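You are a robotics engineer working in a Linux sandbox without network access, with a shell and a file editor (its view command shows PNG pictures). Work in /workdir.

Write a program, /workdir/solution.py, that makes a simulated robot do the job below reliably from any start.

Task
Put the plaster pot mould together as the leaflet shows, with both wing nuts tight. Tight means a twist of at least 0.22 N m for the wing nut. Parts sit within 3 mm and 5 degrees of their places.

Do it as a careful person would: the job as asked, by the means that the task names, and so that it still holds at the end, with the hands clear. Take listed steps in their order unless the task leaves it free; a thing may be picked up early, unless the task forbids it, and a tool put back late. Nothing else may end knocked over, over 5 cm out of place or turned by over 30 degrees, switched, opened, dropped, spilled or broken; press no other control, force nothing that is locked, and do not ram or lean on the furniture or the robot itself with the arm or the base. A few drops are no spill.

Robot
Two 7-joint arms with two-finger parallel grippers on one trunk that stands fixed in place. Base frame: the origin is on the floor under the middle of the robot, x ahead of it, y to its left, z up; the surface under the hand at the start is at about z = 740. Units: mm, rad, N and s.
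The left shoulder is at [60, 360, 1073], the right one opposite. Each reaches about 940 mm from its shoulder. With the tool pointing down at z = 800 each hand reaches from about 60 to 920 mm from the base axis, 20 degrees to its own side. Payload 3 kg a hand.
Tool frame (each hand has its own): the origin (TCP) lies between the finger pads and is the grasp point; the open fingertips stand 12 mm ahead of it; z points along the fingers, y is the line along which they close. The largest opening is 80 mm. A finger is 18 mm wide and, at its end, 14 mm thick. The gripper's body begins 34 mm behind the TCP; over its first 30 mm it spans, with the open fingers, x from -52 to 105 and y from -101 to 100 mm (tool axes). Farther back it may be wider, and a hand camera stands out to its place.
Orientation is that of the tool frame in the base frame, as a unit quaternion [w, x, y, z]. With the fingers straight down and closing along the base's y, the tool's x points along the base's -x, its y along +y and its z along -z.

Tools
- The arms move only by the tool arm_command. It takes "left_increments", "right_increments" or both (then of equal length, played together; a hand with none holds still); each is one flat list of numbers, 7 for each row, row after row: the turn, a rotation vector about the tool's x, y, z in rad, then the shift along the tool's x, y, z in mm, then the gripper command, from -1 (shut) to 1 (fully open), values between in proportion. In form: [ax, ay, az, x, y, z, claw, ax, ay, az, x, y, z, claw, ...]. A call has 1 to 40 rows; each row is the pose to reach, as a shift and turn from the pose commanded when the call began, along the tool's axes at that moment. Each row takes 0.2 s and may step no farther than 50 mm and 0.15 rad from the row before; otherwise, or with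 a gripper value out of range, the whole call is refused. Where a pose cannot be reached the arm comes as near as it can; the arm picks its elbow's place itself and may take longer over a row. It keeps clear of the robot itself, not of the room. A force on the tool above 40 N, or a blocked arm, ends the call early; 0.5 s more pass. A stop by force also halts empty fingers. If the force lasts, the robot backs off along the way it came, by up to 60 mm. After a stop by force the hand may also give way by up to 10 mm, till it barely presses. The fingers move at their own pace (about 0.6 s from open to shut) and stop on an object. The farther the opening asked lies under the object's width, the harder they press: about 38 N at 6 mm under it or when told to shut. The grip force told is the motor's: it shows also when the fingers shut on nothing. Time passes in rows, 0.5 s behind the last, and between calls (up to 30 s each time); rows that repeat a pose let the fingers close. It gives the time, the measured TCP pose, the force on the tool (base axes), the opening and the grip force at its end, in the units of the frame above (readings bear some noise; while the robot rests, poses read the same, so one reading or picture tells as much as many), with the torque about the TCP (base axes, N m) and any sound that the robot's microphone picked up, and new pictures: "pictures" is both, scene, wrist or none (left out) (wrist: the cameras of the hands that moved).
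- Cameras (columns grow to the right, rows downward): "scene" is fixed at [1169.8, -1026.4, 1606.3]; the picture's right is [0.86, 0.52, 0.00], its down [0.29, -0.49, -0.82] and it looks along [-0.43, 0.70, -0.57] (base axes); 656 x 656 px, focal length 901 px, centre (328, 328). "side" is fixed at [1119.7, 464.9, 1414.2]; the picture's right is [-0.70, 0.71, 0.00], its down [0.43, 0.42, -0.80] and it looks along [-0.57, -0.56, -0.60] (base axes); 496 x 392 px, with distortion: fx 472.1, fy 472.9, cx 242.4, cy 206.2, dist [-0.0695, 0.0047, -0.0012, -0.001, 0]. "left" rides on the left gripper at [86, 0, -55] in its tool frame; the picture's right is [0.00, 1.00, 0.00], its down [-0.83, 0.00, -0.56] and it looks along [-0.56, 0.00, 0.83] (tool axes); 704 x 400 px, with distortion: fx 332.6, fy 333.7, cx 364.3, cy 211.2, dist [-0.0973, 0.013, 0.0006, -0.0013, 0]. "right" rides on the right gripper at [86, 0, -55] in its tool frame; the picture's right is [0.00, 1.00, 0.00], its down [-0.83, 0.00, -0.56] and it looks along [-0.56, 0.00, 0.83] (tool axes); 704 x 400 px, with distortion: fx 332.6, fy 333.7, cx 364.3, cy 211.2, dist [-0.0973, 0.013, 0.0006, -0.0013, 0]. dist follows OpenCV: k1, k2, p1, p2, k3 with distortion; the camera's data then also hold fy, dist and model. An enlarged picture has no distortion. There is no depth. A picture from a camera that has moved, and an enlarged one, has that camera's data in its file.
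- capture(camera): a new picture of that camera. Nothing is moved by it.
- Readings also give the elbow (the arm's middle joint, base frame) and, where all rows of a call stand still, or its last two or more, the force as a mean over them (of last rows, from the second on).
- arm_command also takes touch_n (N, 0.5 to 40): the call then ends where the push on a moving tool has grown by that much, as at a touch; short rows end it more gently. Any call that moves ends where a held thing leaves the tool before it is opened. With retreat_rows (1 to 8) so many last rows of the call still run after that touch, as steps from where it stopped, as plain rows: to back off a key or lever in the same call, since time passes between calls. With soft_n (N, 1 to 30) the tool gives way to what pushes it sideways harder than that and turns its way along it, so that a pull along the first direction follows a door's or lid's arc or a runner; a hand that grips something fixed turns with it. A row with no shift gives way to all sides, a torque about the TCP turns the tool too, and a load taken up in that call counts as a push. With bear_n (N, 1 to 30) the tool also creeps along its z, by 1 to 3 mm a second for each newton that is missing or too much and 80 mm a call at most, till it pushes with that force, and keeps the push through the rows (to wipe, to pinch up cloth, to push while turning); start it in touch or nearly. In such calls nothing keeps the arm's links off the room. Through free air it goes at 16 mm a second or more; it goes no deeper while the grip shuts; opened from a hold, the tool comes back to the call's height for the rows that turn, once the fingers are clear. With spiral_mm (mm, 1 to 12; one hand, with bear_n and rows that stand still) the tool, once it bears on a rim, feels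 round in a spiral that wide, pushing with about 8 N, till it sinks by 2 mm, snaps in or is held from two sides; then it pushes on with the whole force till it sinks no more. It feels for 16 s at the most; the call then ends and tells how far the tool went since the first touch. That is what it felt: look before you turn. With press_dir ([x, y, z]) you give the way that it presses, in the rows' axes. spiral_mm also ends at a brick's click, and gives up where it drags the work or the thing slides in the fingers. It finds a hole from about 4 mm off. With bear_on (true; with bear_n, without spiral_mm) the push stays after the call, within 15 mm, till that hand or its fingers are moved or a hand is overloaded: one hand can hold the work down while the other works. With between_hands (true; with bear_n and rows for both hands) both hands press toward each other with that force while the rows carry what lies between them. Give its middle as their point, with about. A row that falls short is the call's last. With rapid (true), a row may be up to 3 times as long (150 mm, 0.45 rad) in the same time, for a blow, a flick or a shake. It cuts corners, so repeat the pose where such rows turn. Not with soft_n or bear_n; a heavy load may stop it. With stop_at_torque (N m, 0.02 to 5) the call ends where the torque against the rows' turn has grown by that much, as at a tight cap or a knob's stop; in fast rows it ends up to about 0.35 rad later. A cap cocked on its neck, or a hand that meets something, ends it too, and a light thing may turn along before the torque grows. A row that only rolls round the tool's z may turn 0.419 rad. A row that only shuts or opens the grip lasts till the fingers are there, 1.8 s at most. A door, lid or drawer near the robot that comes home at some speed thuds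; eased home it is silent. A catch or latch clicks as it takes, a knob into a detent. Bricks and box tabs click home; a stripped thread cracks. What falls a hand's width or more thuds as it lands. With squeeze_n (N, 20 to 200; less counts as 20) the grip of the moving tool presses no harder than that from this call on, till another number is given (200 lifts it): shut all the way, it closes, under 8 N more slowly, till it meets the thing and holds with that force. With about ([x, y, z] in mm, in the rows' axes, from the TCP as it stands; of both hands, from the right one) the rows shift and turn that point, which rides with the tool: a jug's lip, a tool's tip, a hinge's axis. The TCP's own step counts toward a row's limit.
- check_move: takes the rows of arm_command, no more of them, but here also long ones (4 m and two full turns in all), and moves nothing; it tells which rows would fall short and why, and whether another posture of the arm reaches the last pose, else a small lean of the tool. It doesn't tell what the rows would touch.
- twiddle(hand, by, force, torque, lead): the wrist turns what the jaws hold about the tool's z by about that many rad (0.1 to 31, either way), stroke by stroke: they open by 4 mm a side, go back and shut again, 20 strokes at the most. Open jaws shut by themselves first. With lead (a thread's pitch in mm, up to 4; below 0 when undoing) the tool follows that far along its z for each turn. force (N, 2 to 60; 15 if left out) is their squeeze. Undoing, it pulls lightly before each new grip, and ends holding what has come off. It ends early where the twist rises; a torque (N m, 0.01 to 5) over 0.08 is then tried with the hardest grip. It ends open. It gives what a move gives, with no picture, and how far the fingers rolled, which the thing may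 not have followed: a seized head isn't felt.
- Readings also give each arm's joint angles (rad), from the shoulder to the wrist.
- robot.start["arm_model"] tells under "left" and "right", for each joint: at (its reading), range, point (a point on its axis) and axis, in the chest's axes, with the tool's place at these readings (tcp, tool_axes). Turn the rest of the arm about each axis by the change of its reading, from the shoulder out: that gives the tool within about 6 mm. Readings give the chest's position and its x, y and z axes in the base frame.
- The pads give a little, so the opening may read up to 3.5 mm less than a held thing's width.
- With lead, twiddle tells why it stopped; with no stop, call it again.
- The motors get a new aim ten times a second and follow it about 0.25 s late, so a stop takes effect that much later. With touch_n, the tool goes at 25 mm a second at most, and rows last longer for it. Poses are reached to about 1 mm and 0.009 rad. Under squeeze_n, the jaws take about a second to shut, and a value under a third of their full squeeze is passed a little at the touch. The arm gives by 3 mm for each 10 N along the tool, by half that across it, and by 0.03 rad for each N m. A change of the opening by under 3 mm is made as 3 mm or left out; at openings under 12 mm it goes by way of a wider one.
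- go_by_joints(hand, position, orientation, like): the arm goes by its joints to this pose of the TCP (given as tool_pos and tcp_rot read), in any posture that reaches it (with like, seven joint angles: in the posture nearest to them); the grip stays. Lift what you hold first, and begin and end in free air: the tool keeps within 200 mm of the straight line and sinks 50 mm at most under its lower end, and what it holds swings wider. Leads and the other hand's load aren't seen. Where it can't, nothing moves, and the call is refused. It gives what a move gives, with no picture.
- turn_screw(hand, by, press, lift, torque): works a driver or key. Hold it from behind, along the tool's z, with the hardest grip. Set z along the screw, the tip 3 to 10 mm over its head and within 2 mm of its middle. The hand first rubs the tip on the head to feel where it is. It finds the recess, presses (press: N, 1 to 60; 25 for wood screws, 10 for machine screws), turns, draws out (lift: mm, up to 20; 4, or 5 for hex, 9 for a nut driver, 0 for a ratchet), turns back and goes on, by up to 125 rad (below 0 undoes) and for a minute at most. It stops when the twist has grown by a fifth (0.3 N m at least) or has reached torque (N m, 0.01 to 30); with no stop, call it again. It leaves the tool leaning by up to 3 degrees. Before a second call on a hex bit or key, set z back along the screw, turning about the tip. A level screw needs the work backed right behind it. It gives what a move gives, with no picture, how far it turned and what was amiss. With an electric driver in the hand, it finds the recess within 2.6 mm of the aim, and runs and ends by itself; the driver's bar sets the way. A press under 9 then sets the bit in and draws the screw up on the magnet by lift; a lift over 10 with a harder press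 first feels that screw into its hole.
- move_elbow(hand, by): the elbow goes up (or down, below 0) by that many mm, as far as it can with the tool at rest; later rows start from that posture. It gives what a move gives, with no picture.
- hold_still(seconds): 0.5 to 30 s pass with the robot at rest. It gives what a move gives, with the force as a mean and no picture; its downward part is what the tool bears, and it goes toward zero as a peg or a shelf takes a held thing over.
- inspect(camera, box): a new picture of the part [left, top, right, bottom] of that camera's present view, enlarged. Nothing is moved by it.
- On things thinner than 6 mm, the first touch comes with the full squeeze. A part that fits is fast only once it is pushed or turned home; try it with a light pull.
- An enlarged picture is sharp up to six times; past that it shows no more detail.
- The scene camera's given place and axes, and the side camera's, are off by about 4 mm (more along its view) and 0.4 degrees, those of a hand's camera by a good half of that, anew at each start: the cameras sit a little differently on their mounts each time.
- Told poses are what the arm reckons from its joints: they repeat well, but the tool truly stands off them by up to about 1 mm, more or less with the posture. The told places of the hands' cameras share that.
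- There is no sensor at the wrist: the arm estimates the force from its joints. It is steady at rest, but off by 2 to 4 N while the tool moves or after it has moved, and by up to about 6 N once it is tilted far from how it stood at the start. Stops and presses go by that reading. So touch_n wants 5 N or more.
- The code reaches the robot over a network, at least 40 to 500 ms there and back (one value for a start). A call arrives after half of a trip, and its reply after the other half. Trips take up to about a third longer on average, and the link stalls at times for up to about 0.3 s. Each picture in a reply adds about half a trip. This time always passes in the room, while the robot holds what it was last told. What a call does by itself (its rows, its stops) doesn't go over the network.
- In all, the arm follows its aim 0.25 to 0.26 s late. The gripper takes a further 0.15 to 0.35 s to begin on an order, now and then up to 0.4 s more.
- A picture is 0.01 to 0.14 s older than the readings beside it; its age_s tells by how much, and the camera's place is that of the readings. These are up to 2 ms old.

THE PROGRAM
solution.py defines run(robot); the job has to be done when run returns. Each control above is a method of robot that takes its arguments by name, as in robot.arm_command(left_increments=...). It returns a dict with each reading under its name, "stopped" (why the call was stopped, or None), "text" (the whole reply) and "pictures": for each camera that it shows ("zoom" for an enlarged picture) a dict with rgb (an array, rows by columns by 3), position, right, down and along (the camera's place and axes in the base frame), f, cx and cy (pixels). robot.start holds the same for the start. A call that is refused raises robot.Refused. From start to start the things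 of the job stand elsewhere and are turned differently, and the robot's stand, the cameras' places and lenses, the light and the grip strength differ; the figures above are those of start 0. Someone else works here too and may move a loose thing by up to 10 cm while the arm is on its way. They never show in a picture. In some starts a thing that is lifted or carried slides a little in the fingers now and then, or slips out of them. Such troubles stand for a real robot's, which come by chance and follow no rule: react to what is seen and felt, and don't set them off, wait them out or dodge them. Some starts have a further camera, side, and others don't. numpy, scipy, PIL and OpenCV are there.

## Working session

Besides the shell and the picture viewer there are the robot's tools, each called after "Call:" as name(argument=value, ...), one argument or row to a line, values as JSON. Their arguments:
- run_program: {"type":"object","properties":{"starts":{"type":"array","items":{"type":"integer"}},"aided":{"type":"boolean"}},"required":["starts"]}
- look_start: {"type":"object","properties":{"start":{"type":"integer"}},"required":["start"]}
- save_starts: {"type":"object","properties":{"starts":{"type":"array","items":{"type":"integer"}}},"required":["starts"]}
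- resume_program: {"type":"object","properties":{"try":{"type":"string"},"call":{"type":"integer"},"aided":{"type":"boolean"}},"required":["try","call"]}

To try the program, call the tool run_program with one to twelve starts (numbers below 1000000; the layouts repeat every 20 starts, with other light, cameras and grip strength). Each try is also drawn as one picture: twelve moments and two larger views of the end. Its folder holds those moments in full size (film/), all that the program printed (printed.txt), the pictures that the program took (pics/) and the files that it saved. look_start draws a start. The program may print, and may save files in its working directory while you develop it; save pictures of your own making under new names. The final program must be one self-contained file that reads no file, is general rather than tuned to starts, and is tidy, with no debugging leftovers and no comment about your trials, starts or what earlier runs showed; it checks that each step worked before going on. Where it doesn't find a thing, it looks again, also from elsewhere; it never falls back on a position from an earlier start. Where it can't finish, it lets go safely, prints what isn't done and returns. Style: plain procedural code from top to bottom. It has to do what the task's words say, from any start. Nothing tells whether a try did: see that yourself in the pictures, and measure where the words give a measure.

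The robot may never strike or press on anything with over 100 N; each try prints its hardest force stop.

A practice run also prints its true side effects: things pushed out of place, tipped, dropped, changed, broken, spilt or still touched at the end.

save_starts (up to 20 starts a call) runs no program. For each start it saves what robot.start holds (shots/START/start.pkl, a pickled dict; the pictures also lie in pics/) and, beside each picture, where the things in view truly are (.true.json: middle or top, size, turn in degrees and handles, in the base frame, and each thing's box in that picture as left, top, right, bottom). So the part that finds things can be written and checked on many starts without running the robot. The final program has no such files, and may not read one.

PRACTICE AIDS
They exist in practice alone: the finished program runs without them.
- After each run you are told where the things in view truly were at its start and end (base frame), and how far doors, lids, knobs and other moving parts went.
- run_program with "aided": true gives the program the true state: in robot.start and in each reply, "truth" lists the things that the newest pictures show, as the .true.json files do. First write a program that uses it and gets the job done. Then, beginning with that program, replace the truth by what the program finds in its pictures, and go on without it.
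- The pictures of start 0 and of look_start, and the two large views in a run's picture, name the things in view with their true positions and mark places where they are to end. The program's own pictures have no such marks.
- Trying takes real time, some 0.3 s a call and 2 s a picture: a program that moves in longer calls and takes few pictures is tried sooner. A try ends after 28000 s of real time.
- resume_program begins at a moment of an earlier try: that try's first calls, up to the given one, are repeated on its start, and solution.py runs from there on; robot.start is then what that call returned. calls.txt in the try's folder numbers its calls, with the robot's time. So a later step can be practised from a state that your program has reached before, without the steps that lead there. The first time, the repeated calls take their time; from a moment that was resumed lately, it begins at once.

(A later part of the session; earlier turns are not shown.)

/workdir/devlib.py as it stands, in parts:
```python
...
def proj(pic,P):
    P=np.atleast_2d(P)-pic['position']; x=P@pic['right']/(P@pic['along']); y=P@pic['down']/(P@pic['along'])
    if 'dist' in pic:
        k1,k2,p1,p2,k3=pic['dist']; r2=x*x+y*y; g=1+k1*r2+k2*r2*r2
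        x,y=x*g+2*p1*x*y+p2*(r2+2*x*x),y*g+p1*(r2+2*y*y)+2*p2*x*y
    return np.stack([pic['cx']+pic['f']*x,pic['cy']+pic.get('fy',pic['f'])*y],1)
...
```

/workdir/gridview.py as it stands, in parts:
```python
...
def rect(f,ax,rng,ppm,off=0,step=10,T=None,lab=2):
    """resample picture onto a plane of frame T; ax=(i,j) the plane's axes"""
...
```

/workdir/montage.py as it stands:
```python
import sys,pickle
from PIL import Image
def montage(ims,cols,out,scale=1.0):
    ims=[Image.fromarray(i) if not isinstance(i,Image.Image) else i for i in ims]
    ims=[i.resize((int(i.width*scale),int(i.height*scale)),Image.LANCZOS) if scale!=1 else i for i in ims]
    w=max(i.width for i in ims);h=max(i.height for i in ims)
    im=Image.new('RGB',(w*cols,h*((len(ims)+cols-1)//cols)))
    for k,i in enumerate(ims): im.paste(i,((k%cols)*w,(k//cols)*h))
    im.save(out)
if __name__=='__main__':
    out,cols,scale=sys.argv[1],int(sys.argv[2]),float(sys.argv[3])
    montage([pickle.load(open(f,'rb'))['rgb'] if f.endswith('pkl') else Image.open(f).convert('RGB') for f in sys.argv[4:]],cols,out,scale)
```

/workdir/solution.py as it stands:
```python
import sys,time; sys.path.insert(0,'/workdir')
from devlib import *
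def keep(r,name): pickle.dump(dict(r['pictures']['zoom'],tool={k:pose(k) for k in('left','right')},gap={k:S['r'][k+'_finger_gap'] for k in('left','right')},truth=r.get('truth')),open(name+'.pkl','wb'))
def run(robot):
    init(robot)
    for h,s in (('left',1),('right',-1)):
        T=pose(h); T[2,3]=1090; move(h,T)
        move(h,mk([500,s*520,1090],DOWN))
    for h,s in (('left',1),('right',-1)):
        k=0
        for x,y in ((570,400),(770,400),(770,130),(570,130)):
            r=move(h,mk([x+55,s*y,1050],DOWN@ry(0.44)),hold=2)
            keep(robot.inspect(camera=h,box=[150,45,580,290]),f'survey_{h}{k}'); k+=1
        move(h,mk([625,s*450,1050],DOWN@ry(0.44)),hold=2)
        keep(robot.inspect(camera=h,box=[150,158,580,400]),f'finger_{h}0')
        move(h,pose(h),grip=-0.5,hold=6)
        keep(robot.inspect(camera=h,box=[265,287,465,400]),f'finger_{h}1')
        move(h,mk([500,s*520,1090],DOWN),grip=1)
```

View /workdir/tmp/a.png

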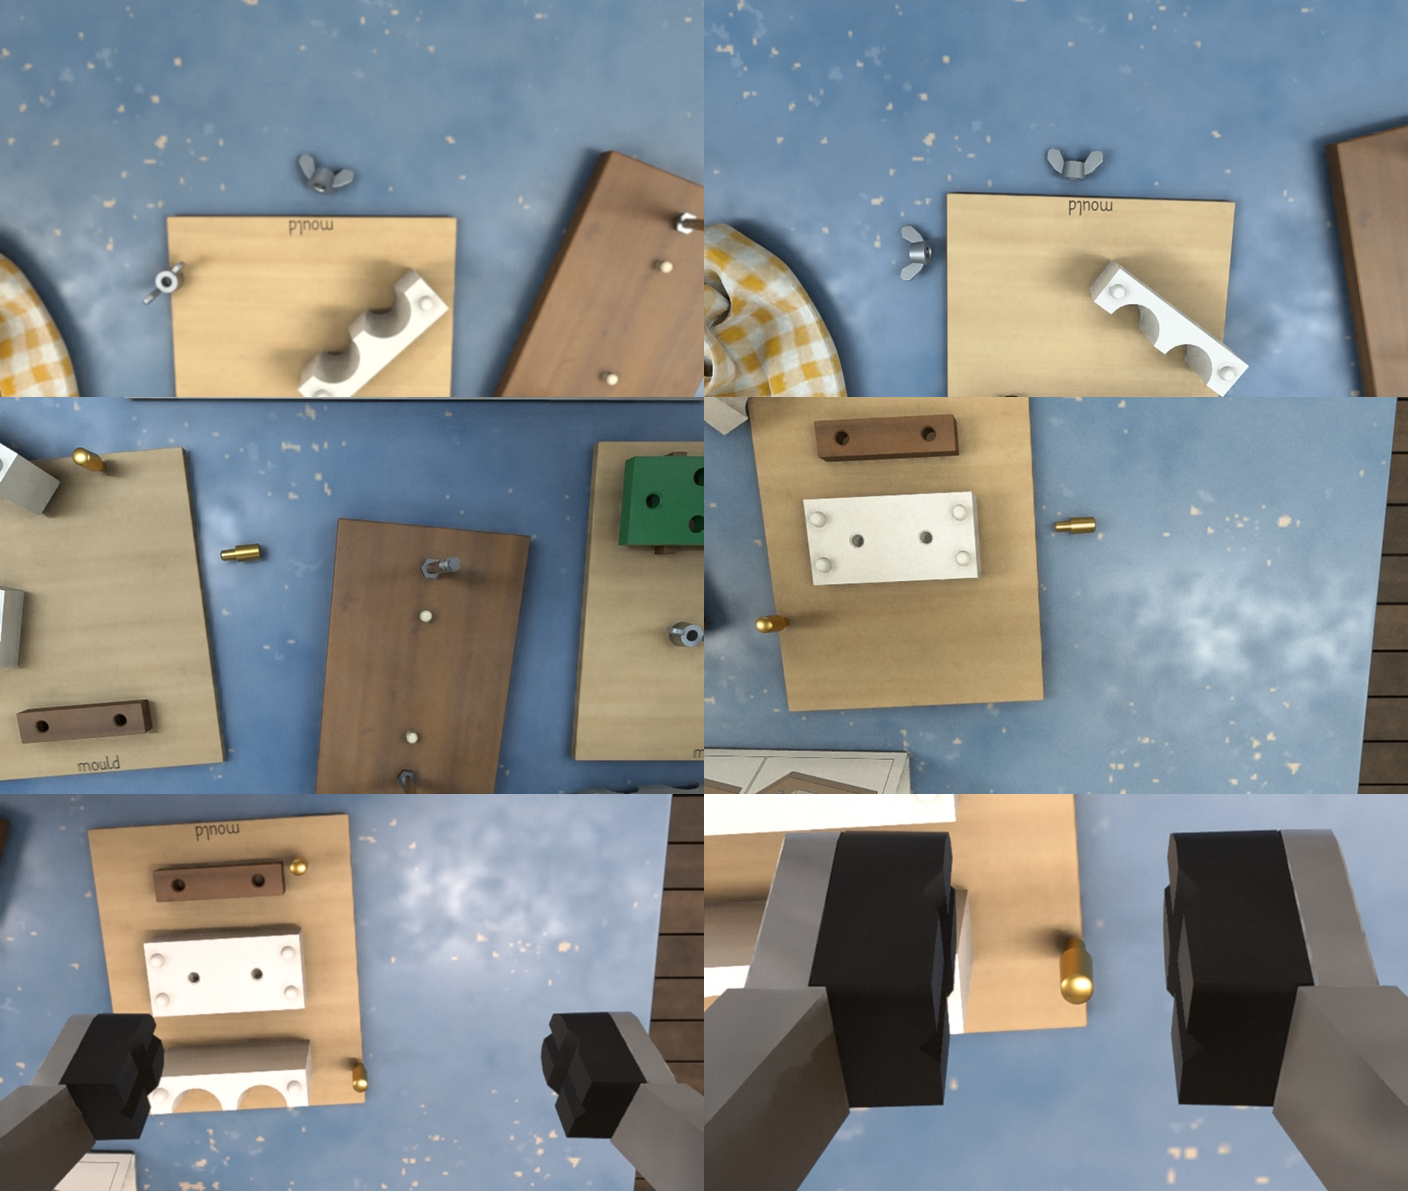

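```bash
cd /workdir; mkdir -p src; cat > src/10_geometry.py <<'EOF'
"""Puts the plaster pot mould together: foot piece, drain pins, side pieces, pouring plate, wing nuts.

Every thing is a model made of convex solids. The hand cameras find its pose by fitting the
model's edges to the pictures; the same models serve to plan grips and paths that touch nothing.
Lengths are in mm, angles in rad, and a pose is a 4 x 4 matrix.
"""
import cv2
import numpy as np
from scipy import ndimage
from scipy.spatial import ConvexHull
from scipy.spatial.transform import Rotation

# ---------------------------------------------------------------- poses

X, Y, Z = np.eye(3)


def turn(vector):
    """The pose that turns about a rotation vector."""
    pose = np.eye(4)
    pose[:3, :3] = cv2.Rodrigues(np.asarray(vector, float))[0]
    return pose


def shift(vector):
    """The pose that shifts by a vector."""
    pose = np.eye(4)
    pose[:3, 3] = vector
    return pose


def inverse(pose):
    back = np.eye(4)
    back[:3, :3] = pose[:3, :3].T
    back[:3, 3] = -pose[:3, 3] @ pose[:3, :3]
    return back


def carry(pose, points):
    return np.asarray(points, float) @ pose[:3, :3].T + pose[:3, 3]


def rotation_of(pose):
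    return Rotation.from_matrix(pose[:3, :3]).as_rotvec()


def turn_about(point, vector):
    return shift(point) @ turn(vector) @ shift(-np.asarray(point, float))


def unit(vectors):
    vectors = np.asarray(vectors, float)
    return vectors / (np.linalg.norm(vectors, axis=-1, keepdims=True) + 1e-12)


def turn_onto(start, goal):
    """The rotation vector of the least turn that takes one direction onto another."""
    axis = np.cross(unit(start), unit(goal))
    angle = np.arctan2(np.linalg.norm(axis), unit(start) @ unit(goal))
    if np.linalg.norm(axis) < 1e-9:
        axis = np.cross(start, X if abs(unit(start)[0]) < 0.9 else Y)
    return unit(axis) * angle


def lean_of(pose):
    """The angle between a pose's z axis and the vertical."""
    return float(np.arccos(np.clip(pose[2, 2], -1, 1)))


def between(start, goal, share):
    step = inverse(start) @ goal
    return start @ shift(step[:3, 3] * share) @ turn(rotation_of(step) * share)


# ---------------------------------------------------------------- models


def box(xs, ys, zs):
    return np.array([(x, y, z) for x in xs for y in ys for z in zs], float)


def lathe(profile, x=0.0, y=0.0, sides=24):
    """The corners of a round solid about a vertical axis, from (radius, height) pairs."""
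    angles = np.arange(sides) * 2 * np.pi / sides
    return np.array([(x + r * np.cos(a), y + r * np.sin(a), z) for r, z in profile for a in angles])


def slab(outline, half_thickness):
    """The corners of an (x, z) outline that is thickened along y."""
    return np.array([(x, y, z) for x, z in outline for y in (-half_thickness, half_thickness)], float)


def hull_edges(corners, spacing):
    """A convex solid's planes, and points on its edges with direction, length and both face normals."""
    hull = ConvexHull(corners)
    planes = np.unique(hull.equations.round(5) + 0.0, axis=0)
    rows = []
    for face, others in enumerate(hull.neighbors):
        for other in others[others > face]:
            normals = hull.equations[[face, other], :3]
            if normals[0] @ normals[1] < 0.9999:
                a, b = corners[np.intersect1d(hull.simplices[face], hull.simplices[other])]
                length = np.linalg.norm(b - a)
                count = int(np.ceil(length / spacing))
                rows += [[*(a + (b - a) * (i + 0.5) / count), *unit(b - a), length / count, *normals.ravel()]
                         for i in range(count)]
    return planes, np.array(rows)


def make_model(solids, cuts=(), spacing=3.0):
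    """The union of convex solids, less convex cuts, with sample points on all of its edges."""
    pieces = [hull_edges(corners, spacing) for corners in [*solids, *cuts]]
    model = {"planes": np.vstack([planes for planes, _ in pieces]), "solids": len(solids),
             "first": np.cumsum([0] + [len(planes) for planes, _ in pieces[:-1]])}
    kept = []
    for index, (_, rows) in enumerate(pieces):
        distance = piece_distances(model, rows[:, :3])
        distance[:, index] = np.inf
        in_solids, in_cuts = distance[:, :len(solids)], distance[:, len(solids):]
        if index < len(solids):
            keep = (in_solids > -0.01).all(1) & (in_cuts > 0.01).all(1)
        else:
            keep = (in_solids < 0.01).any(1) & (in_cuts > -0.01).all(1)
        crease = (rows[:, 7:10] * rows[:, 10:13]).sum(1) < 0.9
        keep &= crease | (index < len(solids))
        kept.append(np.column_stack([rows, crease, np.full(len(rows), index >= len(solids))])[keep])
    rows = np.vstack(kept)
    corners = np.vstack(solids)
    centre = (corners.min(0) + corners.max(0)) / 2
    model.update(points=rows[:, :3], tangents=rows[:, 3:6], lengths=rows[:, 6],
                 normals=rows[:, 7:13].reshape(-1, 2, 3), crease=rows[:, 13] > 0, cut=rows[:, 14] > 0,
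                 corners=corners[ConvexHull(corners).vertices], centre=centre,
                 radius=np.linalg.norm(corners - centre, axis=1).max())
    return model


def piece_distances(model, points):
    heights = points @ model["planes"][:, :3].T + model["planes"][:, 3]
    return np.maximum.reduceat(heights, model["first"], axis=1)


def distance_to(model, points):
    """How far at least each point lies outside the model; negative inside."""
    distance = piece_distances(model, points)
    outside = distance[:, :model["solids"]].min(1)
    if distance.shape[1] > model["solids"]:
        outside = np.maximum(outside, -distance[:, model["solids"]:].min(1))
    return outside


def hidden_by(model, points, eye):
    """Which points the model hides from the eye; all in the model's frame."""
    rays = unit(eye - points).astype(np.float32)
    planes = model["planes"].astype(np.float32)
    speed = rays @ planes[:, :3].T
    speed[np.abs(speed) < 1e-6] = 1e-6
    meet = -(points.astype(np.float32) @ planes[:, :3].T + planes[:, 3]) / speed
    enter = np.maximum.reduceat(np.where(speed < 0, meet, 0), model["first"], axis=1).clip(0)
    leave = np.minimum.reduceat(np.where(speed > 0, meet, 1e4), model["first"], axis=1)
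    leave = np.minimum(leave, np.linalg.norm(eye - points, axis=1)[:, None])
    count = model["solids"]
    depth = (leave[:, :count] - enter[:, :count]).clip(0)
    hollow = (np.minimum(leave[:, :count, None], leave[:, None, count:])
              - np.maximum(enter[:, :count, None], enter[:, None, count:])).clip(0).sum(2)
    return (depth - hollow).max(1) > 0.3
EOF
cat > src/20_vision.py <<'EOF'


# ---------------------------------------------------------------- fitting models to pictures


def make_view(picture, camera):
    """A picture without distortion, made ready for fitting; camera is its pose."""
    return {"rgb": picture["rgb"], "smooth": cv2.GaussianBlur(picture["rgb"].astype(np.float32), (0, 0), 0.9),
            "camera": camera, "f": picture["f"], "middle": np.array([picture["cx"], picture["cy"]]) - 0.5,
            "size": np.array(picture["rgb"].shape[1::-1]), "blinds": []}


def pixels_of(view, points):
    local = carry(inverse(view["camera"]), points)
    return view["middle"] + view["f"] * local[..., :2] / np.maximum(local[..., 2:], 1.0)


def inside(view, pixels, margin=3):
    return ((pixels > margin) & (pixels < view["size"] - 1 - margin)).all(-1)


def point_under(view, pixels, height):
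    """Where the rays through pixels meet a level plane."""
    flat = (np.asarray(pixels, float) - view["middle"]) / view["f"]
    rays = np.concatenate([flat, np.ones(flat.shape[:-1] + (1,))], -1) @ view["camera"][:3, :3].T
    eye = view["camera"][:3, 3]
    return eye + rays * (height - eye[2]) / np.minimum(rays[..., 2:], -1e-3)


def edges_in_view(model, pose, view, others=(), most=500):
    """The model's edge points that the view shows: points, pixels, normals in the picture, lengths in pixels."""
    eye = view["camera"][:3, 3]
    local_eye = carry(inverse(pose), eye)
    facing = np.einsum("nij,nj->ni", model["normals"], local_eye - model["points"]) > 0
    chosen = np.flatnonzero(np.where(model["crease"], facing.any(1) | model["cut"], facing[:, 0] != facing[:, 1]))
    chosen = chosen[inside(view, pixels_of(view, carry(pose, model["points"][chosen])))]
    stride = max(1, len(chosen) // most)
    chosen = chosen[::stride]
    chosen = chosen[~hidden_by(model, model["points"][chosen], local_eye)]
    for other, other_pose in [*others, *view["blinds"]]:
        back = inverse(other_pose)
        chosen = chosen[~hidden_by(other, carry(back @ pose, model["points"][chosen]), carry(back, eye))]
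    points = carry(pose, model["points"][chosen])
    pixels = pixels_of(view, points)
    along = (pixels_of(view, points + 0.1 * model["tangents"][chosen] @ pose[:3, :3].T) - pixels) * 10
    lengths = np.linalg.norm(along, axis=1) * model["lengths"][chosen] * stride
    return points, pixels, unit(along[:, ::-1] * [1, -1]), lengths


def edge_profiles(view, pixels, normals, reach):
    """The strength of edges that run along the model's, at whole pixels from -reach to reach across them."""
    across = np.arange(-reach - 1, reach + 2)[None, :, None] * normals[:, None]
    along = normals[:, None, ::-1] * [1, -1]
    strips = []
    for step in (-2, 0, 2):
        grid = (pixels[:, None] + across + step * along).astype(np.float32)
        strips.append(cv2.remap(view["smooth"], grid, None, cv2.INTER_LINEAR, borderMode=cv2.BORDER_REPLICATE))
    mean = sum(strips) / 3
    rise = np.linalg.norm(mean[:, 2:] - mean[:, :-2], axis=2) / 2
    drift = np.linalg.norm(strips[2] - strips[0], axis=2)[:, 1:-1] / 4
    return rise, drift


def edge_peaks(view, pixels, normals, reach):
    """For each edge point the offsets of the picture's edges near it, and how credible each one is."""
    rise, drift = edge_profiles(view, pixels, normals, reach + 1)
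    before, here, after = rise[:, :-2], rise[:, 1:-1], rise[:, 2:]
    peak = (here >= before) & (here > after)
    offsets = np.arange(-reach, reach + 1) + np.where(peak, (after - before) / (4 * here - 2 * before - 2 * after + 1e-6), 0)
    aligned = here ** 2 / (here ** 2 + 4 * drift[:, 1:-1] ** 2 + 1e-6)
    return offsets, peak * aligned * here ** 2 / (here ** 2 + 3.0 ** 2)


def fit(model, pose, views, reach, others=(), spread=(20, 20, 20, 0.5, 0.5, 0.5), prior=None):
    """Moves a model till its edges lie on those of the views.

    reach is how many mm off the pose may be. spread tells how far the result may plausibly lie from
    the prior (the given pose if none), along and about the base axes. Gives the pose and its support.
    """
    prior = pose if prior is None else prior
    stiffness = np.diag(1 / np.square(spread))
    while True:
        centre = carry(pose, model["centre"])
        terms, widest = [], 0
        for view in views:
            points, pixels, normals, lengths = edges_in_view(model, pose, view, others)
            if len(points) < 4:
                continue
            local = carry(inverse(view["camera"]), points)
            scale = view["f"] / local[:, 2:]
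            pull = np.column_stack([normals, -(normals * local[:, :2] / local[:, 2:]).sum(1)]) * scale
            pull = pull @ view["camera"][:3, :3].T
            width = float(np.clip(reach * np.median(scale), 3, 60))
            widest = max(widest, width)
            terms.append((np.hstack([pull, np.cross(points - centre, pull)]), np.minimum(lengths, 25) / 25, width,
                          *edge_peaks(view, pixels, normals, int(np.ceil(width)))))
        if not terms:
            return pose, 0.0
        off = np.concatenate([centre - carry(prior, model["centre"]), rotation_of(pose @ inverse(prior))])
        step = np.zeros(6)
        for narrowing in (0.7, 0.6, 0.5, 0.4, 0.33):
            normal_matrix, right_side = stiffness.copy(), -stiffness @ off
            for jacobian, weights, width, offsets, credit in terms:
                sigma = width * narrowing
                likely = credit * np.exp(-0.5 * ((offsets - (jacobian @ step)[:, None]) / sigma) ** 2)
                best = np.arange(len(likely)), likely.argmax(1)
                weighted = jacobian.T * (weights * likely[best] / sigma ** 2)
                normal_matrix += weighted @ jacobian
                right_side += weighted @ offsets[best]
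            step = np.linalg.solve(normal_matrix, right_side)
        pose = shift(step[:3]) @ turn_about(centre, step[3:]) @ pose
        if widest <= 3:
            return pose, support(model, pose, views, others)
        reach *= 0.55


def support(model, pose, views, others=()):
    """The share of the model's visible edges, 0 to 1, on which the views show an edge."""
    found = total = 0.0
    for view in views:
        _, pixels, normals, lengths = edges_in_view(model, pose, view, others)
        if len(pixels):
            offsets, credit = edge_peaks(view, pixels, normals, 3)
            found += lengths @ (credit * np.exp(-0.5 * (offsets / 1.3) ** 2)).max(1)
            total += lengths.sum()
    return found / (total + 20)
EOF
cat > dimfit.py <<'EOF'
import pickle,sys,time
for f in ('10_geometry','20_vision'): exec(open(f'/workdir/src/{f}.py').read())
from montage import montage
def loadview(f):
    p=pickle.load(open(f,'rb')); C=np.eye(4); C[:3,:3]=Rotation.from_matrix(np.stack([p['right'],p['down'],p['along']],1)).as_matrix(); C[:3,3]=p['position']
    v=make_view(p,C); v['raw']=p; return v
def draw(model,pose,view,others=(),im=None,col=(255,0,0)):
    im=view['rgb'].copy() if im is None else im
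    _,px,n,l=edges_in_view(model,pose,view,others,most=3000)
    for p in px: cv2.circle(im,(int(round(p[0]*16)),int(round(p[1]*16))),8,col,-1,cv2.LINE_AA,4)
    return im
def natch(p,x,y,z): return lathe([(p['nr0'],z),(p['nr1'],z+p['nh'])],x,y,16)
def foot(p): return make_model([box((-58,58),(-29,29),(0,p['h']))]+[natch(p,x,y,p['h']) for x in(-p['nx'],p['nx']) for y in(-p['ny'],p['ny'])],
    [c for x in(-p['hx'],p['hx']) for c in (lathe([(p['r'],8),(p['r'],p['h']-p['c'])],x),lathe([(p['r'],p['h']-p['c']),(p['R'],p['h'])],x))])
def half(prof,x): 
    c=lathe(prof,x); return c[c[:,1]>-1e-6]
def side(p): return make_model([box((-58,58),(0,p['w']),(0,p['h']))]+[natch(p,x,p['ny'],p['h']) for x in(-p['nx'],p['nx'])],[half([(p['r0'],0),(p['r1'],p['h'])],x) for x in(-p['hx'],p['hx'])])
def plate(p): return make_model([box((-96,96),(-29,29),(0,p['h']))],[lathe([(p['R'],0),(p['R'],p['h'])],x) for x in(-p['hx'],p['hx'])]+[lathe([(p['nr'],0),(p['nr'],p['h'])],x,y) for x in(-p['nx'],p['nx']) for y in(-p['ny'],p['ny'])]+
    [c for x in(-p['sx'],p['sx']) for c in (lathe([(p['r'],0),(p['r'],p['h']-p['c'])],x),lathe([(p['r'],p['h']-p['c']),(p['r2'],p['h'])],x))])
def base(p): return make_model([box((-110,110),(-p['w'],p['w']),(0,p['h']))]+[s for k in(-1,1) for s in (lathe([(p['sr'],p['h']),(p['sr'],p['sh'])],k*p['sx'],sides=16),lathe([(p['pr'],p['h']),(p['pr'],p['h']+p['ph']-1),(p['pr2'],p['h']+p['ph'])],k*p['px'],sides=16),lathe([(p['hr'],p['h']),(p['hr'],p['h']+p['hh'])],k*p['sx'],sides=6))],spacing=4)
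def pin(p): return make_model([lathe([(p['r00'],0),(p['r0'],p['c0']),(p['r0'],p['s'])]),lathe([(p['r1'],p['s']),(p['r1'],30-p['c1']),(p['r2'],30)])],spacing=1)
def nut(p):
    w=[(p[f'x{i}'],p[f'z{i}']) for i in range(7)]
    return make_model([lathe([(p['r0'],0),(p['r1'],p['h'])])]+[slab([(k*x,z) for x,z in w],p['t']) for k in(-1,1)],[lathe([(p['b'],0),(p['b'],p['h'])])],spacing=1)
N=dict(nr0=5.5,nr1=3.7,nh=6,nx=49,ny=15.5)
JOBS={'foot':(foot,dict(N,h=22,hx=24,r=4.2,R=5.5,c=1.3),[655,300,749],-90),
 'side':(side,dict(N,h=46,w=29,hx=24,r0=14,r1=19),[757-14.5*np.sin(np.radians(100)),290-14.5*np.cos(np.radians(100)),749],-100),
 'plate':(plate,dict(h=12,R=16,hx=24,nr=6,nx=49,ny=15.5,sx=80,r=4.6,r2=6,c=1.4),[734,-203,761],-91),
 'base':(base,dict(w=70,h=18,sr=4,sh=108,sx=80,pr=4,pr2=3,ph=8,px=45,hr=7.5,hh=5),[650,60,740],-37),
 'pin':(pin,dict(r00=3,r0=4,c0=1,s=12,r1=6,c1=1,r2=5),[608,390,749],0),
 'nut':(nut,dict(r0=9.5,r1=8,h=12,b=4.2,t=1.8,**{k:v for i,(x,z) in enumerate([(7.5,2),(14,5.5),(21.5,14),(21.5,18),(18.5,22),(12.5,21),(7.5,11.5)]) for k,v in ((f'x{i}',x),(f'z{i}',z))}),[653,-188,749],-105)}
if __name__=='__main__':
  ims=[]
  for name in sys.argv[1:]:
    fn,p,c,yaw=JOBS[name]; views=[loadview(f'runs/004_start5/{name}{i}.pkl') for i in range(3)]
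    m=fn(p); T0=shift(c)@turn(Z*np.radians(yaw))
    Ts=[fit(m,T0,[v],4 if name not in('pin','nut') else 2.5,spread=(3,3,3,.01,.01,.02))[0] for v in views]
    def sc(m,Ts,sg):
        tot=0
        for T,v in zip(Ts,views):
            _,px,n,l=edges_in_view(m,T,v,most=5000); o,cr=edge_peaks(v,px,n,int(sg*2.5)+1)
            tot+=np.minimum(l,10)@((cr*np.exp(-.5*(o/sg)**2)).max(1)-0.2)
        return tot
    for d,sg in ((1,4),(.5,3),(.5,2),(.25,1.5),(.25,1),(.1,1),(.1,1)):
        best=sc(m,Ts,sg)
        for k in p:
            for s in (d,-d):
                for rep in range(3):
                    q=dict(p); q[k]+=s
                    try: m2=fn(q); v=sc(m2,Ts,sg)
                    except Exception: break
                    if v>best+1e-3: p,m,best=q,m2,v
                    else: break
        res=[fit(m,T,[v],1,spread=(3,3,3,.01,.01,.02),prior=T0) for T,v in zip(Ts,views)]; Ts=[r[0] for r in res]
    print(name,{k:round(v,2) for k,v in p.items()},[round(r[1],2) for r in res]); print([ (T[:3,3].round(1).tolist(),round(np.degrees(lean_of(T)),2)) for T in Ts])
    ims+=[draw(m,T,v) for T,v in zip(Ts,views)][:2]
  montage(ims,2,'tmp/a.png')
EOF
time python3 dimfit.py foot side plate base pin nut
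```

```text
foot {'nr0': 5.65, 'nr1': 3.8, 'nh': 5.5, 'nx': 49, 'ny': 15.5, 'h': 22, 'hx': 24, 'r': 4.3, 'R': 5.5, 'c': 1.3} [np.float64(0.82), np.float64(0.88), np.float64(0.83)]
[([655.2, 299.8, 749.5], np.float64(0.1)), ([655.8, 299.5, 749.6], np.float64(0.28)), ([655.3, 299.7, 749.6], np.float64(0.23))]
side {'nr0': 5.65, 'nr1': 3.8, 'nh': 5.5, 'nx': 49, 'ny': 15.5, 'h': 46, 'w': 29, 'hx': 24, 'r0': 13.5, 'r1': 19} [np.float64(0.73), np.float64(0.72), np.float64(0.71)]
[([743.3, 292.4, 749.7], np.float64(0.15)), ([743.6, 292.2, 749.5], np.float64(0.31)), ([743.1, 292.3, 749.5], np.float64(0.21))]
plate {'h': 12, 'R': 16.5, 'hx': 24, 'nr': 6, 'nx': 49, 'ny': 15.5, 'sx': 80, 'r': 4.75, 'r2': 6.25, 'c': 1.55} [np.float64(0.92), np.float64(0.91), np.float64(0.91)]
[([736.3, -203.9, 758.5], np.float64(0.04)), ([734.5, -204.0, 757.7], np.float64(0.11)), ([734.2, -203.7, 757.8], np.float64(0.05))]
base {'w': 70, 'h': 18, 'sr': 3.85, 'sh': 108.0, 'sx': 80.45, 'pr': 4.25, 'pr2': 3.65, 'ph': 8.1, 'px': 46.2, 'hr': 8.25, 'hh': 5.85} [np.float64(0.72), np.float64(0.8), np.float64(0.77)]
[([652.5, 58.7, 741.2], np.float64(0.17)), ([651.9, 58.5, 740.3], np.float64(0.33)), ([650.4, 58.1, 740.1], np.float64(0.55))]
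pin {'r00': 3.5, 'r0': 4, 'c0': 1, 's': 11.15, 'r1': 6, 'c1': 1, 'r2': 4.75} [np.float64(0.61), np.float64(0.61), np.float64(0.58)]
[([609.0, 390.1, 749.2], np.float64(0.47)), ([610.1, 390.1, 747.0], np.float64(0.62)), ([609.0, 389.1, 746.8], np.float64(0.67))]
nut {'r0': 9.5, 'r1': 8, 'h': 12, 'b': 4.35, 't': 1.8, 'x0': 4.3, 'z0': 1.0, 'x1': 13.1, 'z1': 5.6, 'x2': 21.25, 'z2': 14, 'x3': 20.8, 'z3': 20, 'x4': 18.4, 'z4': 22, 'x5': 12.05, 'z5': 20.8, 'x6': 7.5, 'z6': 12.0} [np.float64(0.7), np.float64(0.67), np.float64(0.63)]
[([654.5, -189.7, 746.6], np.float64(0.09)), ([653.2, -189.3, 746.7], np.float64(0.22)), ([653.3, -189.7, 746.2], np.float64(0.45))]
real	0m44.110s
user	0m50.512s
sys	0m0.288s
```

View /workdir/tmp/a.png

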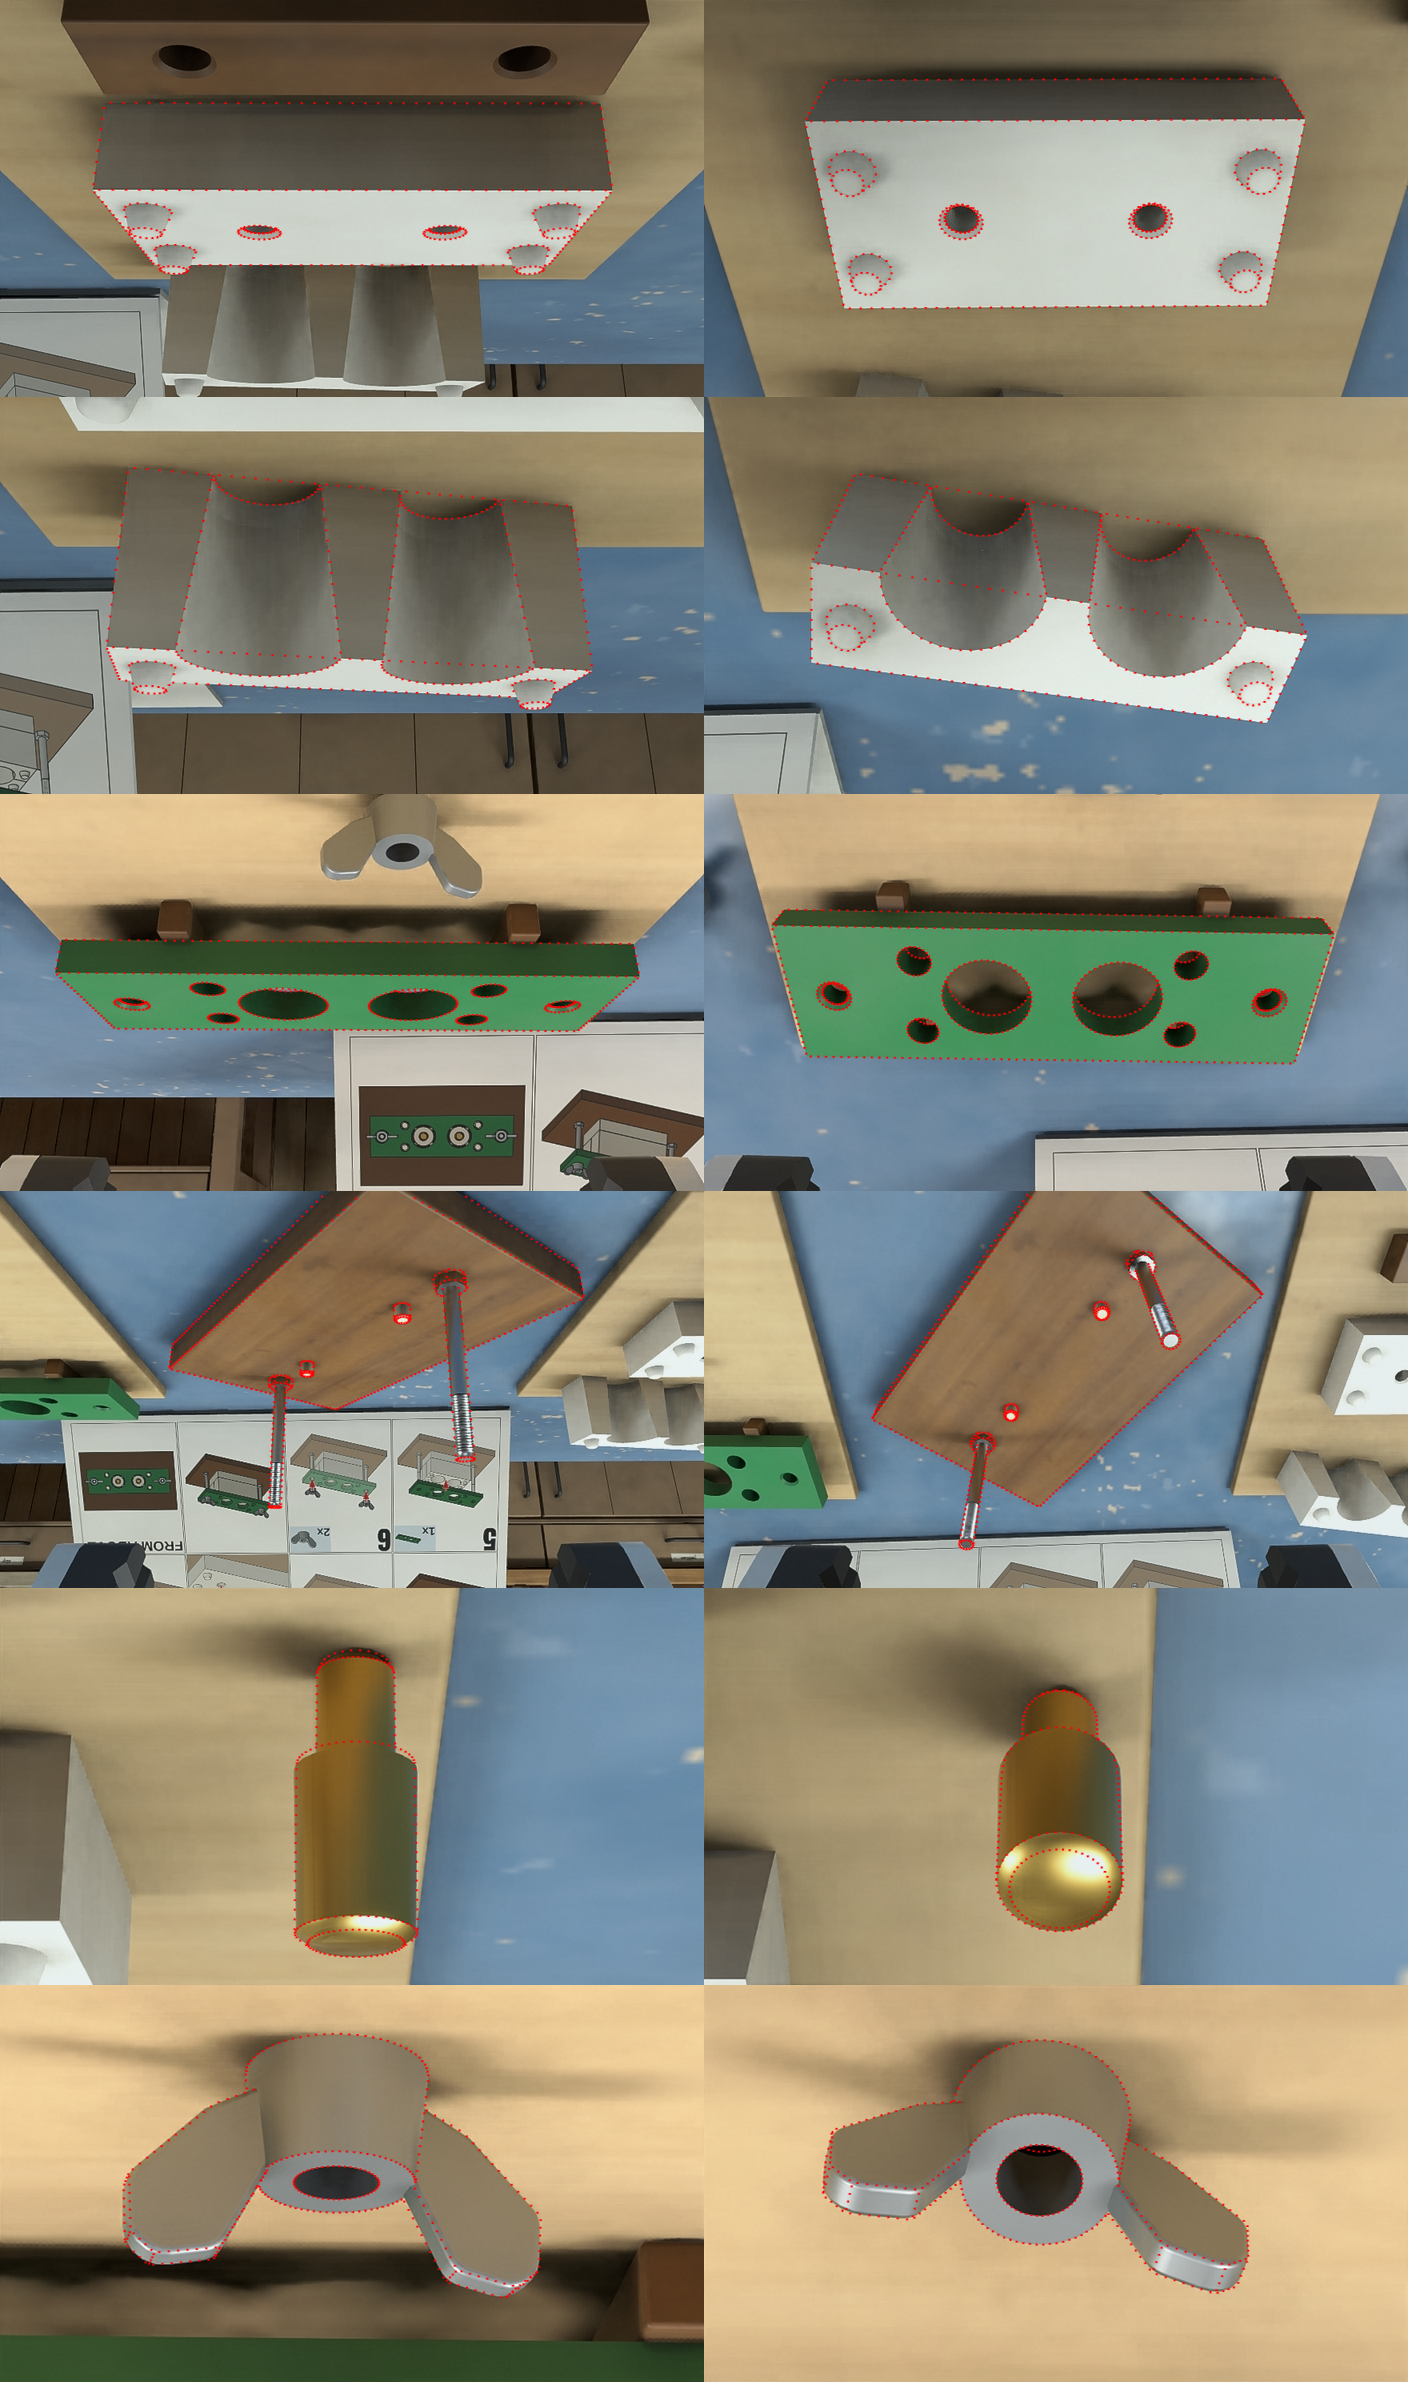

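```bash
cd /workdir
python3 - <<'EOF'
import re
s=open('src/10_geometry.py').read()
a=s.index("    kept = []\n"); b=s.index("    rows = np.vstack(kept)")
s=s[:a]+'''    kept = []
    for index, (_, rows) in enumerate(pieces):
        crease = (rows[:, 7:10] * rows[:, 10:13]).sum(1) < 0.9
        sideways = np.cross(rows[:, 3:6], rows[:, 7:10])
        around = [distance_to(model, rows[:, :3] + 0.1 * (np.cos(a) * rows[:, 7:10] + np.sin(a) * sideways)) < 0
                  for a in np.arange(0.2, 6.3, np.pi / 4)]
        keep = np.any(around, 0) & ~np.all(around, 0) & (crease | (index < len(solids)))
        kept.append(np.column_stack([rows, crease, np.full(len(rows), index >= len(solids))])[keep])
'''+s[b:]
open('src/10_geometry.py','w').write(s)
EOF
cat > padfit.py <<'EOF'
from dimfit import *
def pads(p,g):
    sol=[]
    for k in(-1,1):
        o=[(s*x,z) for s in(-1,1) for x,z in((p['w'],p['z0']),(p['w'],p['z1']-p['c']),(p['w']-p['cx'],p['z1']))]
        sol.append(np.array([(x,k*(g/2+y),z) for x,z in o for y in(p['i'],p['t'])]))
        sol.append(np.array([(x,k*(g/2+y),z) for x,z in o for y in(p['t']+.25,p['T'])]))
    return make_model(sol,spacing=1)
def arms(g): return make_model([np.array([(x,k*(g/2+y),z) for x,y,z in [(s*8.7,9.9,-5.5) for s in(-1,1)]+[(s*8.7,15,-5.5) for s in(-1,1)]+[(s*10.5,y,-23) for s in(-1,1) for y in(20,26)]]) for k in(-1,1)])
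if __name__=='__main__':
    p=dict(w=8.75,z0=-5.5,z1=12.3,c=2,cx=2,i=0,t=9.5,T=14.5)
    V=[]
    for s in range(10):
        for h in('left','right'):
            vs=[loadview(f'runs/006_start{s}/finger_{h}{i}.pkl') for i in(0,1)]
            for v in vs:
                v['camera']=inverse(v['raw']['tool'][h])@v['camera']; v['g']=v['raw']['gap'][h]; v['blinds']=[(arms(v['g']),np.eye(4))]
            V.append(vs)
    print(np.mean([v['camera'] for vs in V for v in vs],0).round(4), np.std([v['camera'][:3,3] for vs in V for v in vs],0))
    C=np.mean([v['camera'] for vs in V for v in vs],0); C[:3,:3]=Rotation.from_matrix(C[:3,:3]).as_matrix()
    for vs in V:
        for v in vs: v['camera']=C
    def models(p): return [pads(p,80),pads(p,20)]
    def sc(ms,Ts,sg):
        tot=0
        for Tt,vs in zip(Ts,V):
          for m,T,v in zip(ms,Tt,vs):
            _,px,n,l=edges_in_view(m,T,v,most=5000); o,cr=edge_peaks(v,px,n,int(sg*2.5)+1)
            tot+=np.minimum(l,10)@((cr*np.exp(-.5*(o/sg)**2)).max(1)-0.1)
        return tot
    ms=models(p); sp=(2,2,2,.005,.005,.005)
    Ts=[[fit(m,np.eye(4),[v],4,spread=sp)[0] for m,v in zip(ms,vs)] for vs in V]
    for d,sg in ((.5,3),(.25,2),(.25,1.5),(.1,1),(.1,1)):
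        best=sc(ms,Ts,sg)
        for k in ('w','z1','c','cx','i','t','T'):
            for s in (d,-d):
                for rep in range(3):
                    q=dict(p); q[k]+=s; m2=models(q); v=sc(m2,Ts,sg)
                    if v>best: p,ms,best=q,m2,v
                    else: break
        res=[[fit(m,T,[v],1,spread=sp,prior=np.eye(4)) for m,T,v in zip(ms,Tt,vs)] for Tt,vs in zip(Ts,V)]; Ts=[[r[0] for r in rr] for rr in res]
    print({k:round(v,2) for k,v in p.items()})
    A=np.array([[T[:3,3] for T in Tt] for Tt in Ts]); print('mean',A.mean(0).round(2),'std',A.std(0).round(2),'diff',(A[:,0]-A[:,1]).mean(0).round(2),(A[:,0]-A[:,1]).std(0).round(2))
    print(np.hstack([A[:,0],A[:,1],[[r[1] for r in rr] for rr in res]]).round(2))
    montage([draw(m,T,v) for m,T,v in zip(ms,Ts[14],V[14])],2,'tmp/a.png')
EOF
time python3 padfit.py
```

```text
[[ 2.00000e-04 -8.26800e-01 -5.62600e-01  8.53075e+01]
 [ 1.00000e+00 -0.00000e+00  4.00000e-04  8.25000e-02]
 [-4.00000e-04 -5.62600e-01  8.26800e-01 -5.39535e+01]
 [ 0.00000e+00  0.00000e+00  0.00000e+00  1.00000e+00]] [0.4818254  0.41240358 0.30267696]
{'w': 8.75, 'z0': -5.5, 'z1': 12.3, 'c': 2, 'cx': 2.25, 'i': 0, 't': 9.5, 'T': 14.5}
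mean [[-0.38 -0.24  0.5 ]
 [-1.7   0.2   1.59]] std [[1.43 0.86 1.52]
 [1.98 1.22 1.79]] diff [ 1.32 -0.44 -1.09] [1.53 0.89 1.23]
[[-1.11 -0.75  2.06 -0.58 -0.72  1.67  0.44  0.37]
 [ 0.99 -1.81  1.3  -0.66 -1.91  2.65  0.49  0.48]
 [-1.18  0.    2.75 -2.6   0.04  4.07  0.45  0.49]
 [-0.08  0.12  0.88 -3.85  2.57  4.24  0.29  0.43]
 [ 1.19  1.7   0.53  0.75  1.78  0.94  0.53  0.5 ]
 [-0.6   0.43  1.84 -1.75  0.36  2.81  0.48  0.52]
 [ 3.37  0.39 -0.09  2.47  0.46  0.76  0.48  0.5 ]
 [-0.58 -1.14  1.62 -4.26  1.28  2.95  0.26  0.44]
 [-1.28  0.14 -2.95 -1.    0.11 -3.1   0.47  0.35]
 [ 0.77  0.38 -0.56 -3.23  1.8   2.94  0.31  0.59]
 [-0.83  0.1  -0.86 -0.3   0.27 -1.17  0.48  0.38]
 [-1.09 -0.25  3.21 -1.33 -0.25  3.34  0.47  0.43]
 [ 1.28 -0.54 -0.66 -0.3  -0.48  0.81  0.51  0.57]
 [-0.51  0.06 -0.68 -2.17  0.05  0.84  0.48  0.55]
 [ 0.47  0.81  2.04  0.72  0.85  1.85  0.47  0.42]
 [ 0.51  0.07 -2.05 -1.08 -0.03 -0.61  0.44  0.53]
 [-1.76 -0.41 -0.36 -6.33  1.99  3.56  0.34  0.54]
 [-2.09 -0.98  0.88 -2.17 -1.01  0.96  0.52  0.49]
 [-2.82 -1.47  0.34 -3.98 -1.41  1.23  0.5   0.54]
 [-2.18 -1.73  0.65 -2.33 -1.75  0.97  0.45  0.44]]
real	0m13.677s
user	0m13.020s
sys	0m0.350s
```

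View /workdir/tmp/a.png

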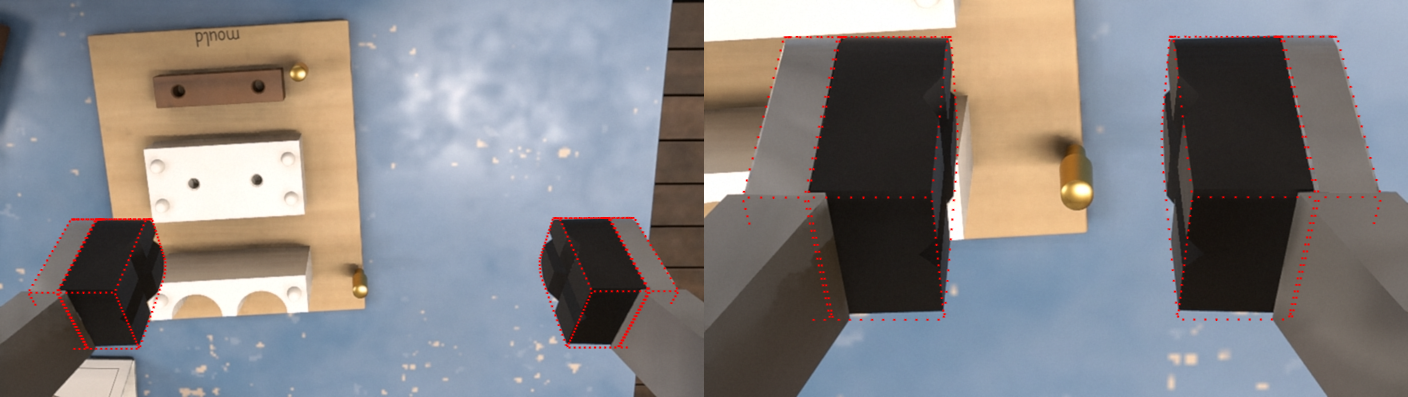

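```bash
cd /workdir; python3 - <<'EOF'
from dimfit import *
from gridview import rect
for s in range(4):
    for h in ('left','right'):
        st=pickle.load(open(f'shots/{s}/start.pkl','rb')); q=st[h+'_tcp_rot']; R=Rotation.from_quat([*q[1:],q[0]]).as_matrix(); p=st['pictures'][h]
        vs=[loadview(f'runs/006_start{s}/finger_{h}{i}.pkl') for i in(0,1)]
        print(s,h,(R.T@(p['position']-st[h+'_tool_pos'])).round(2),(R.T@p['along']).round(3),[((inverse(v['raw']['tool'][h])@v['camera'])[:3,3].round(2),v['raw']['gap'][h]) for v in vs])
im=[]
for i,rng in ((0,(36,60,-12,16)),(1,(6,30,-12,16))):
  for f in ('runs/006_start7/finger_left%d.pkl','runs/006_start9/finger_left%d.pkl'):
    p=pickle.load(open(f%i,'rb')); p['rgb']=(255*(p['rgb']/255)**.5).astype(np.uint8)
    im.append(rect(p,(1,2),rng,15,off=8.75,step=2,lab=1))
montage(im,4,'tmp/a.png')
EOF
```

```text
0 left [ 85.19   0.4  -53.47] [-0.564 -0.     0.826] [(array([ 84.63,   0.28, -54.02]), 79.9), (array([ 84.72,   0.48, -53.98]), 20.4)]
0 right [ 85.7   -0.13 -54.  ] [-0.563  0.     0.826] [(array([ 85.68,  -0.4 , -54.31]), 79.9), (array([ 8.584e+01,  6.000e-02, -5.433e+01]), 19.6)]
1 left [ 86.31  -0.5  -53.23] [-0.564  0.002  0.826] [(array([ 85.49,  -0.78, -53.19]), 80.0), (array([ 85.62,  -0.59, -53.23]), 19.6)]
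1 right [ 85.2   -0.17 -54.1 ] [-0.562  0.002  0.827] [(array([ 85.21,   0.09, -54.08]), 80.0), (array([ 85.21,   0.09, -54.08]), 20.1)]
2 left [ 84.7   -0.23 -53.3 ] [-0.564  0.     0.826] [(array([ 83.95,  -0.52, -54.23]), 79.9), (array([ 84.09,  -0.32, -54.28]), 20.1)]
2 right [ 85.99   0.09 -54.37] [-0.563  0.002  0.826] [(array([ 85.66,   0.31, -54.1 ]), 79.9), (array([ 85.75,   0.22, -54.05]), 19.7)]
3 left [ 85.2    0.17 -53.6 ] [-0.563  0.     0.826] [(array([ 8.476e+01, -4.000e-02, -5.407e+01]), 80.0), (array([ 8.476e+01,  6.000e-02, -5.407e+01]), 19.8)]
3 right [ 85.9    0.17 -54.1 ] [-0.564  0.     0.826] [(array([ 85.49,   0.2 , -54.06]), 80.0), (array([ 85.58,   0.  , -54.01]), 20.1)]
```

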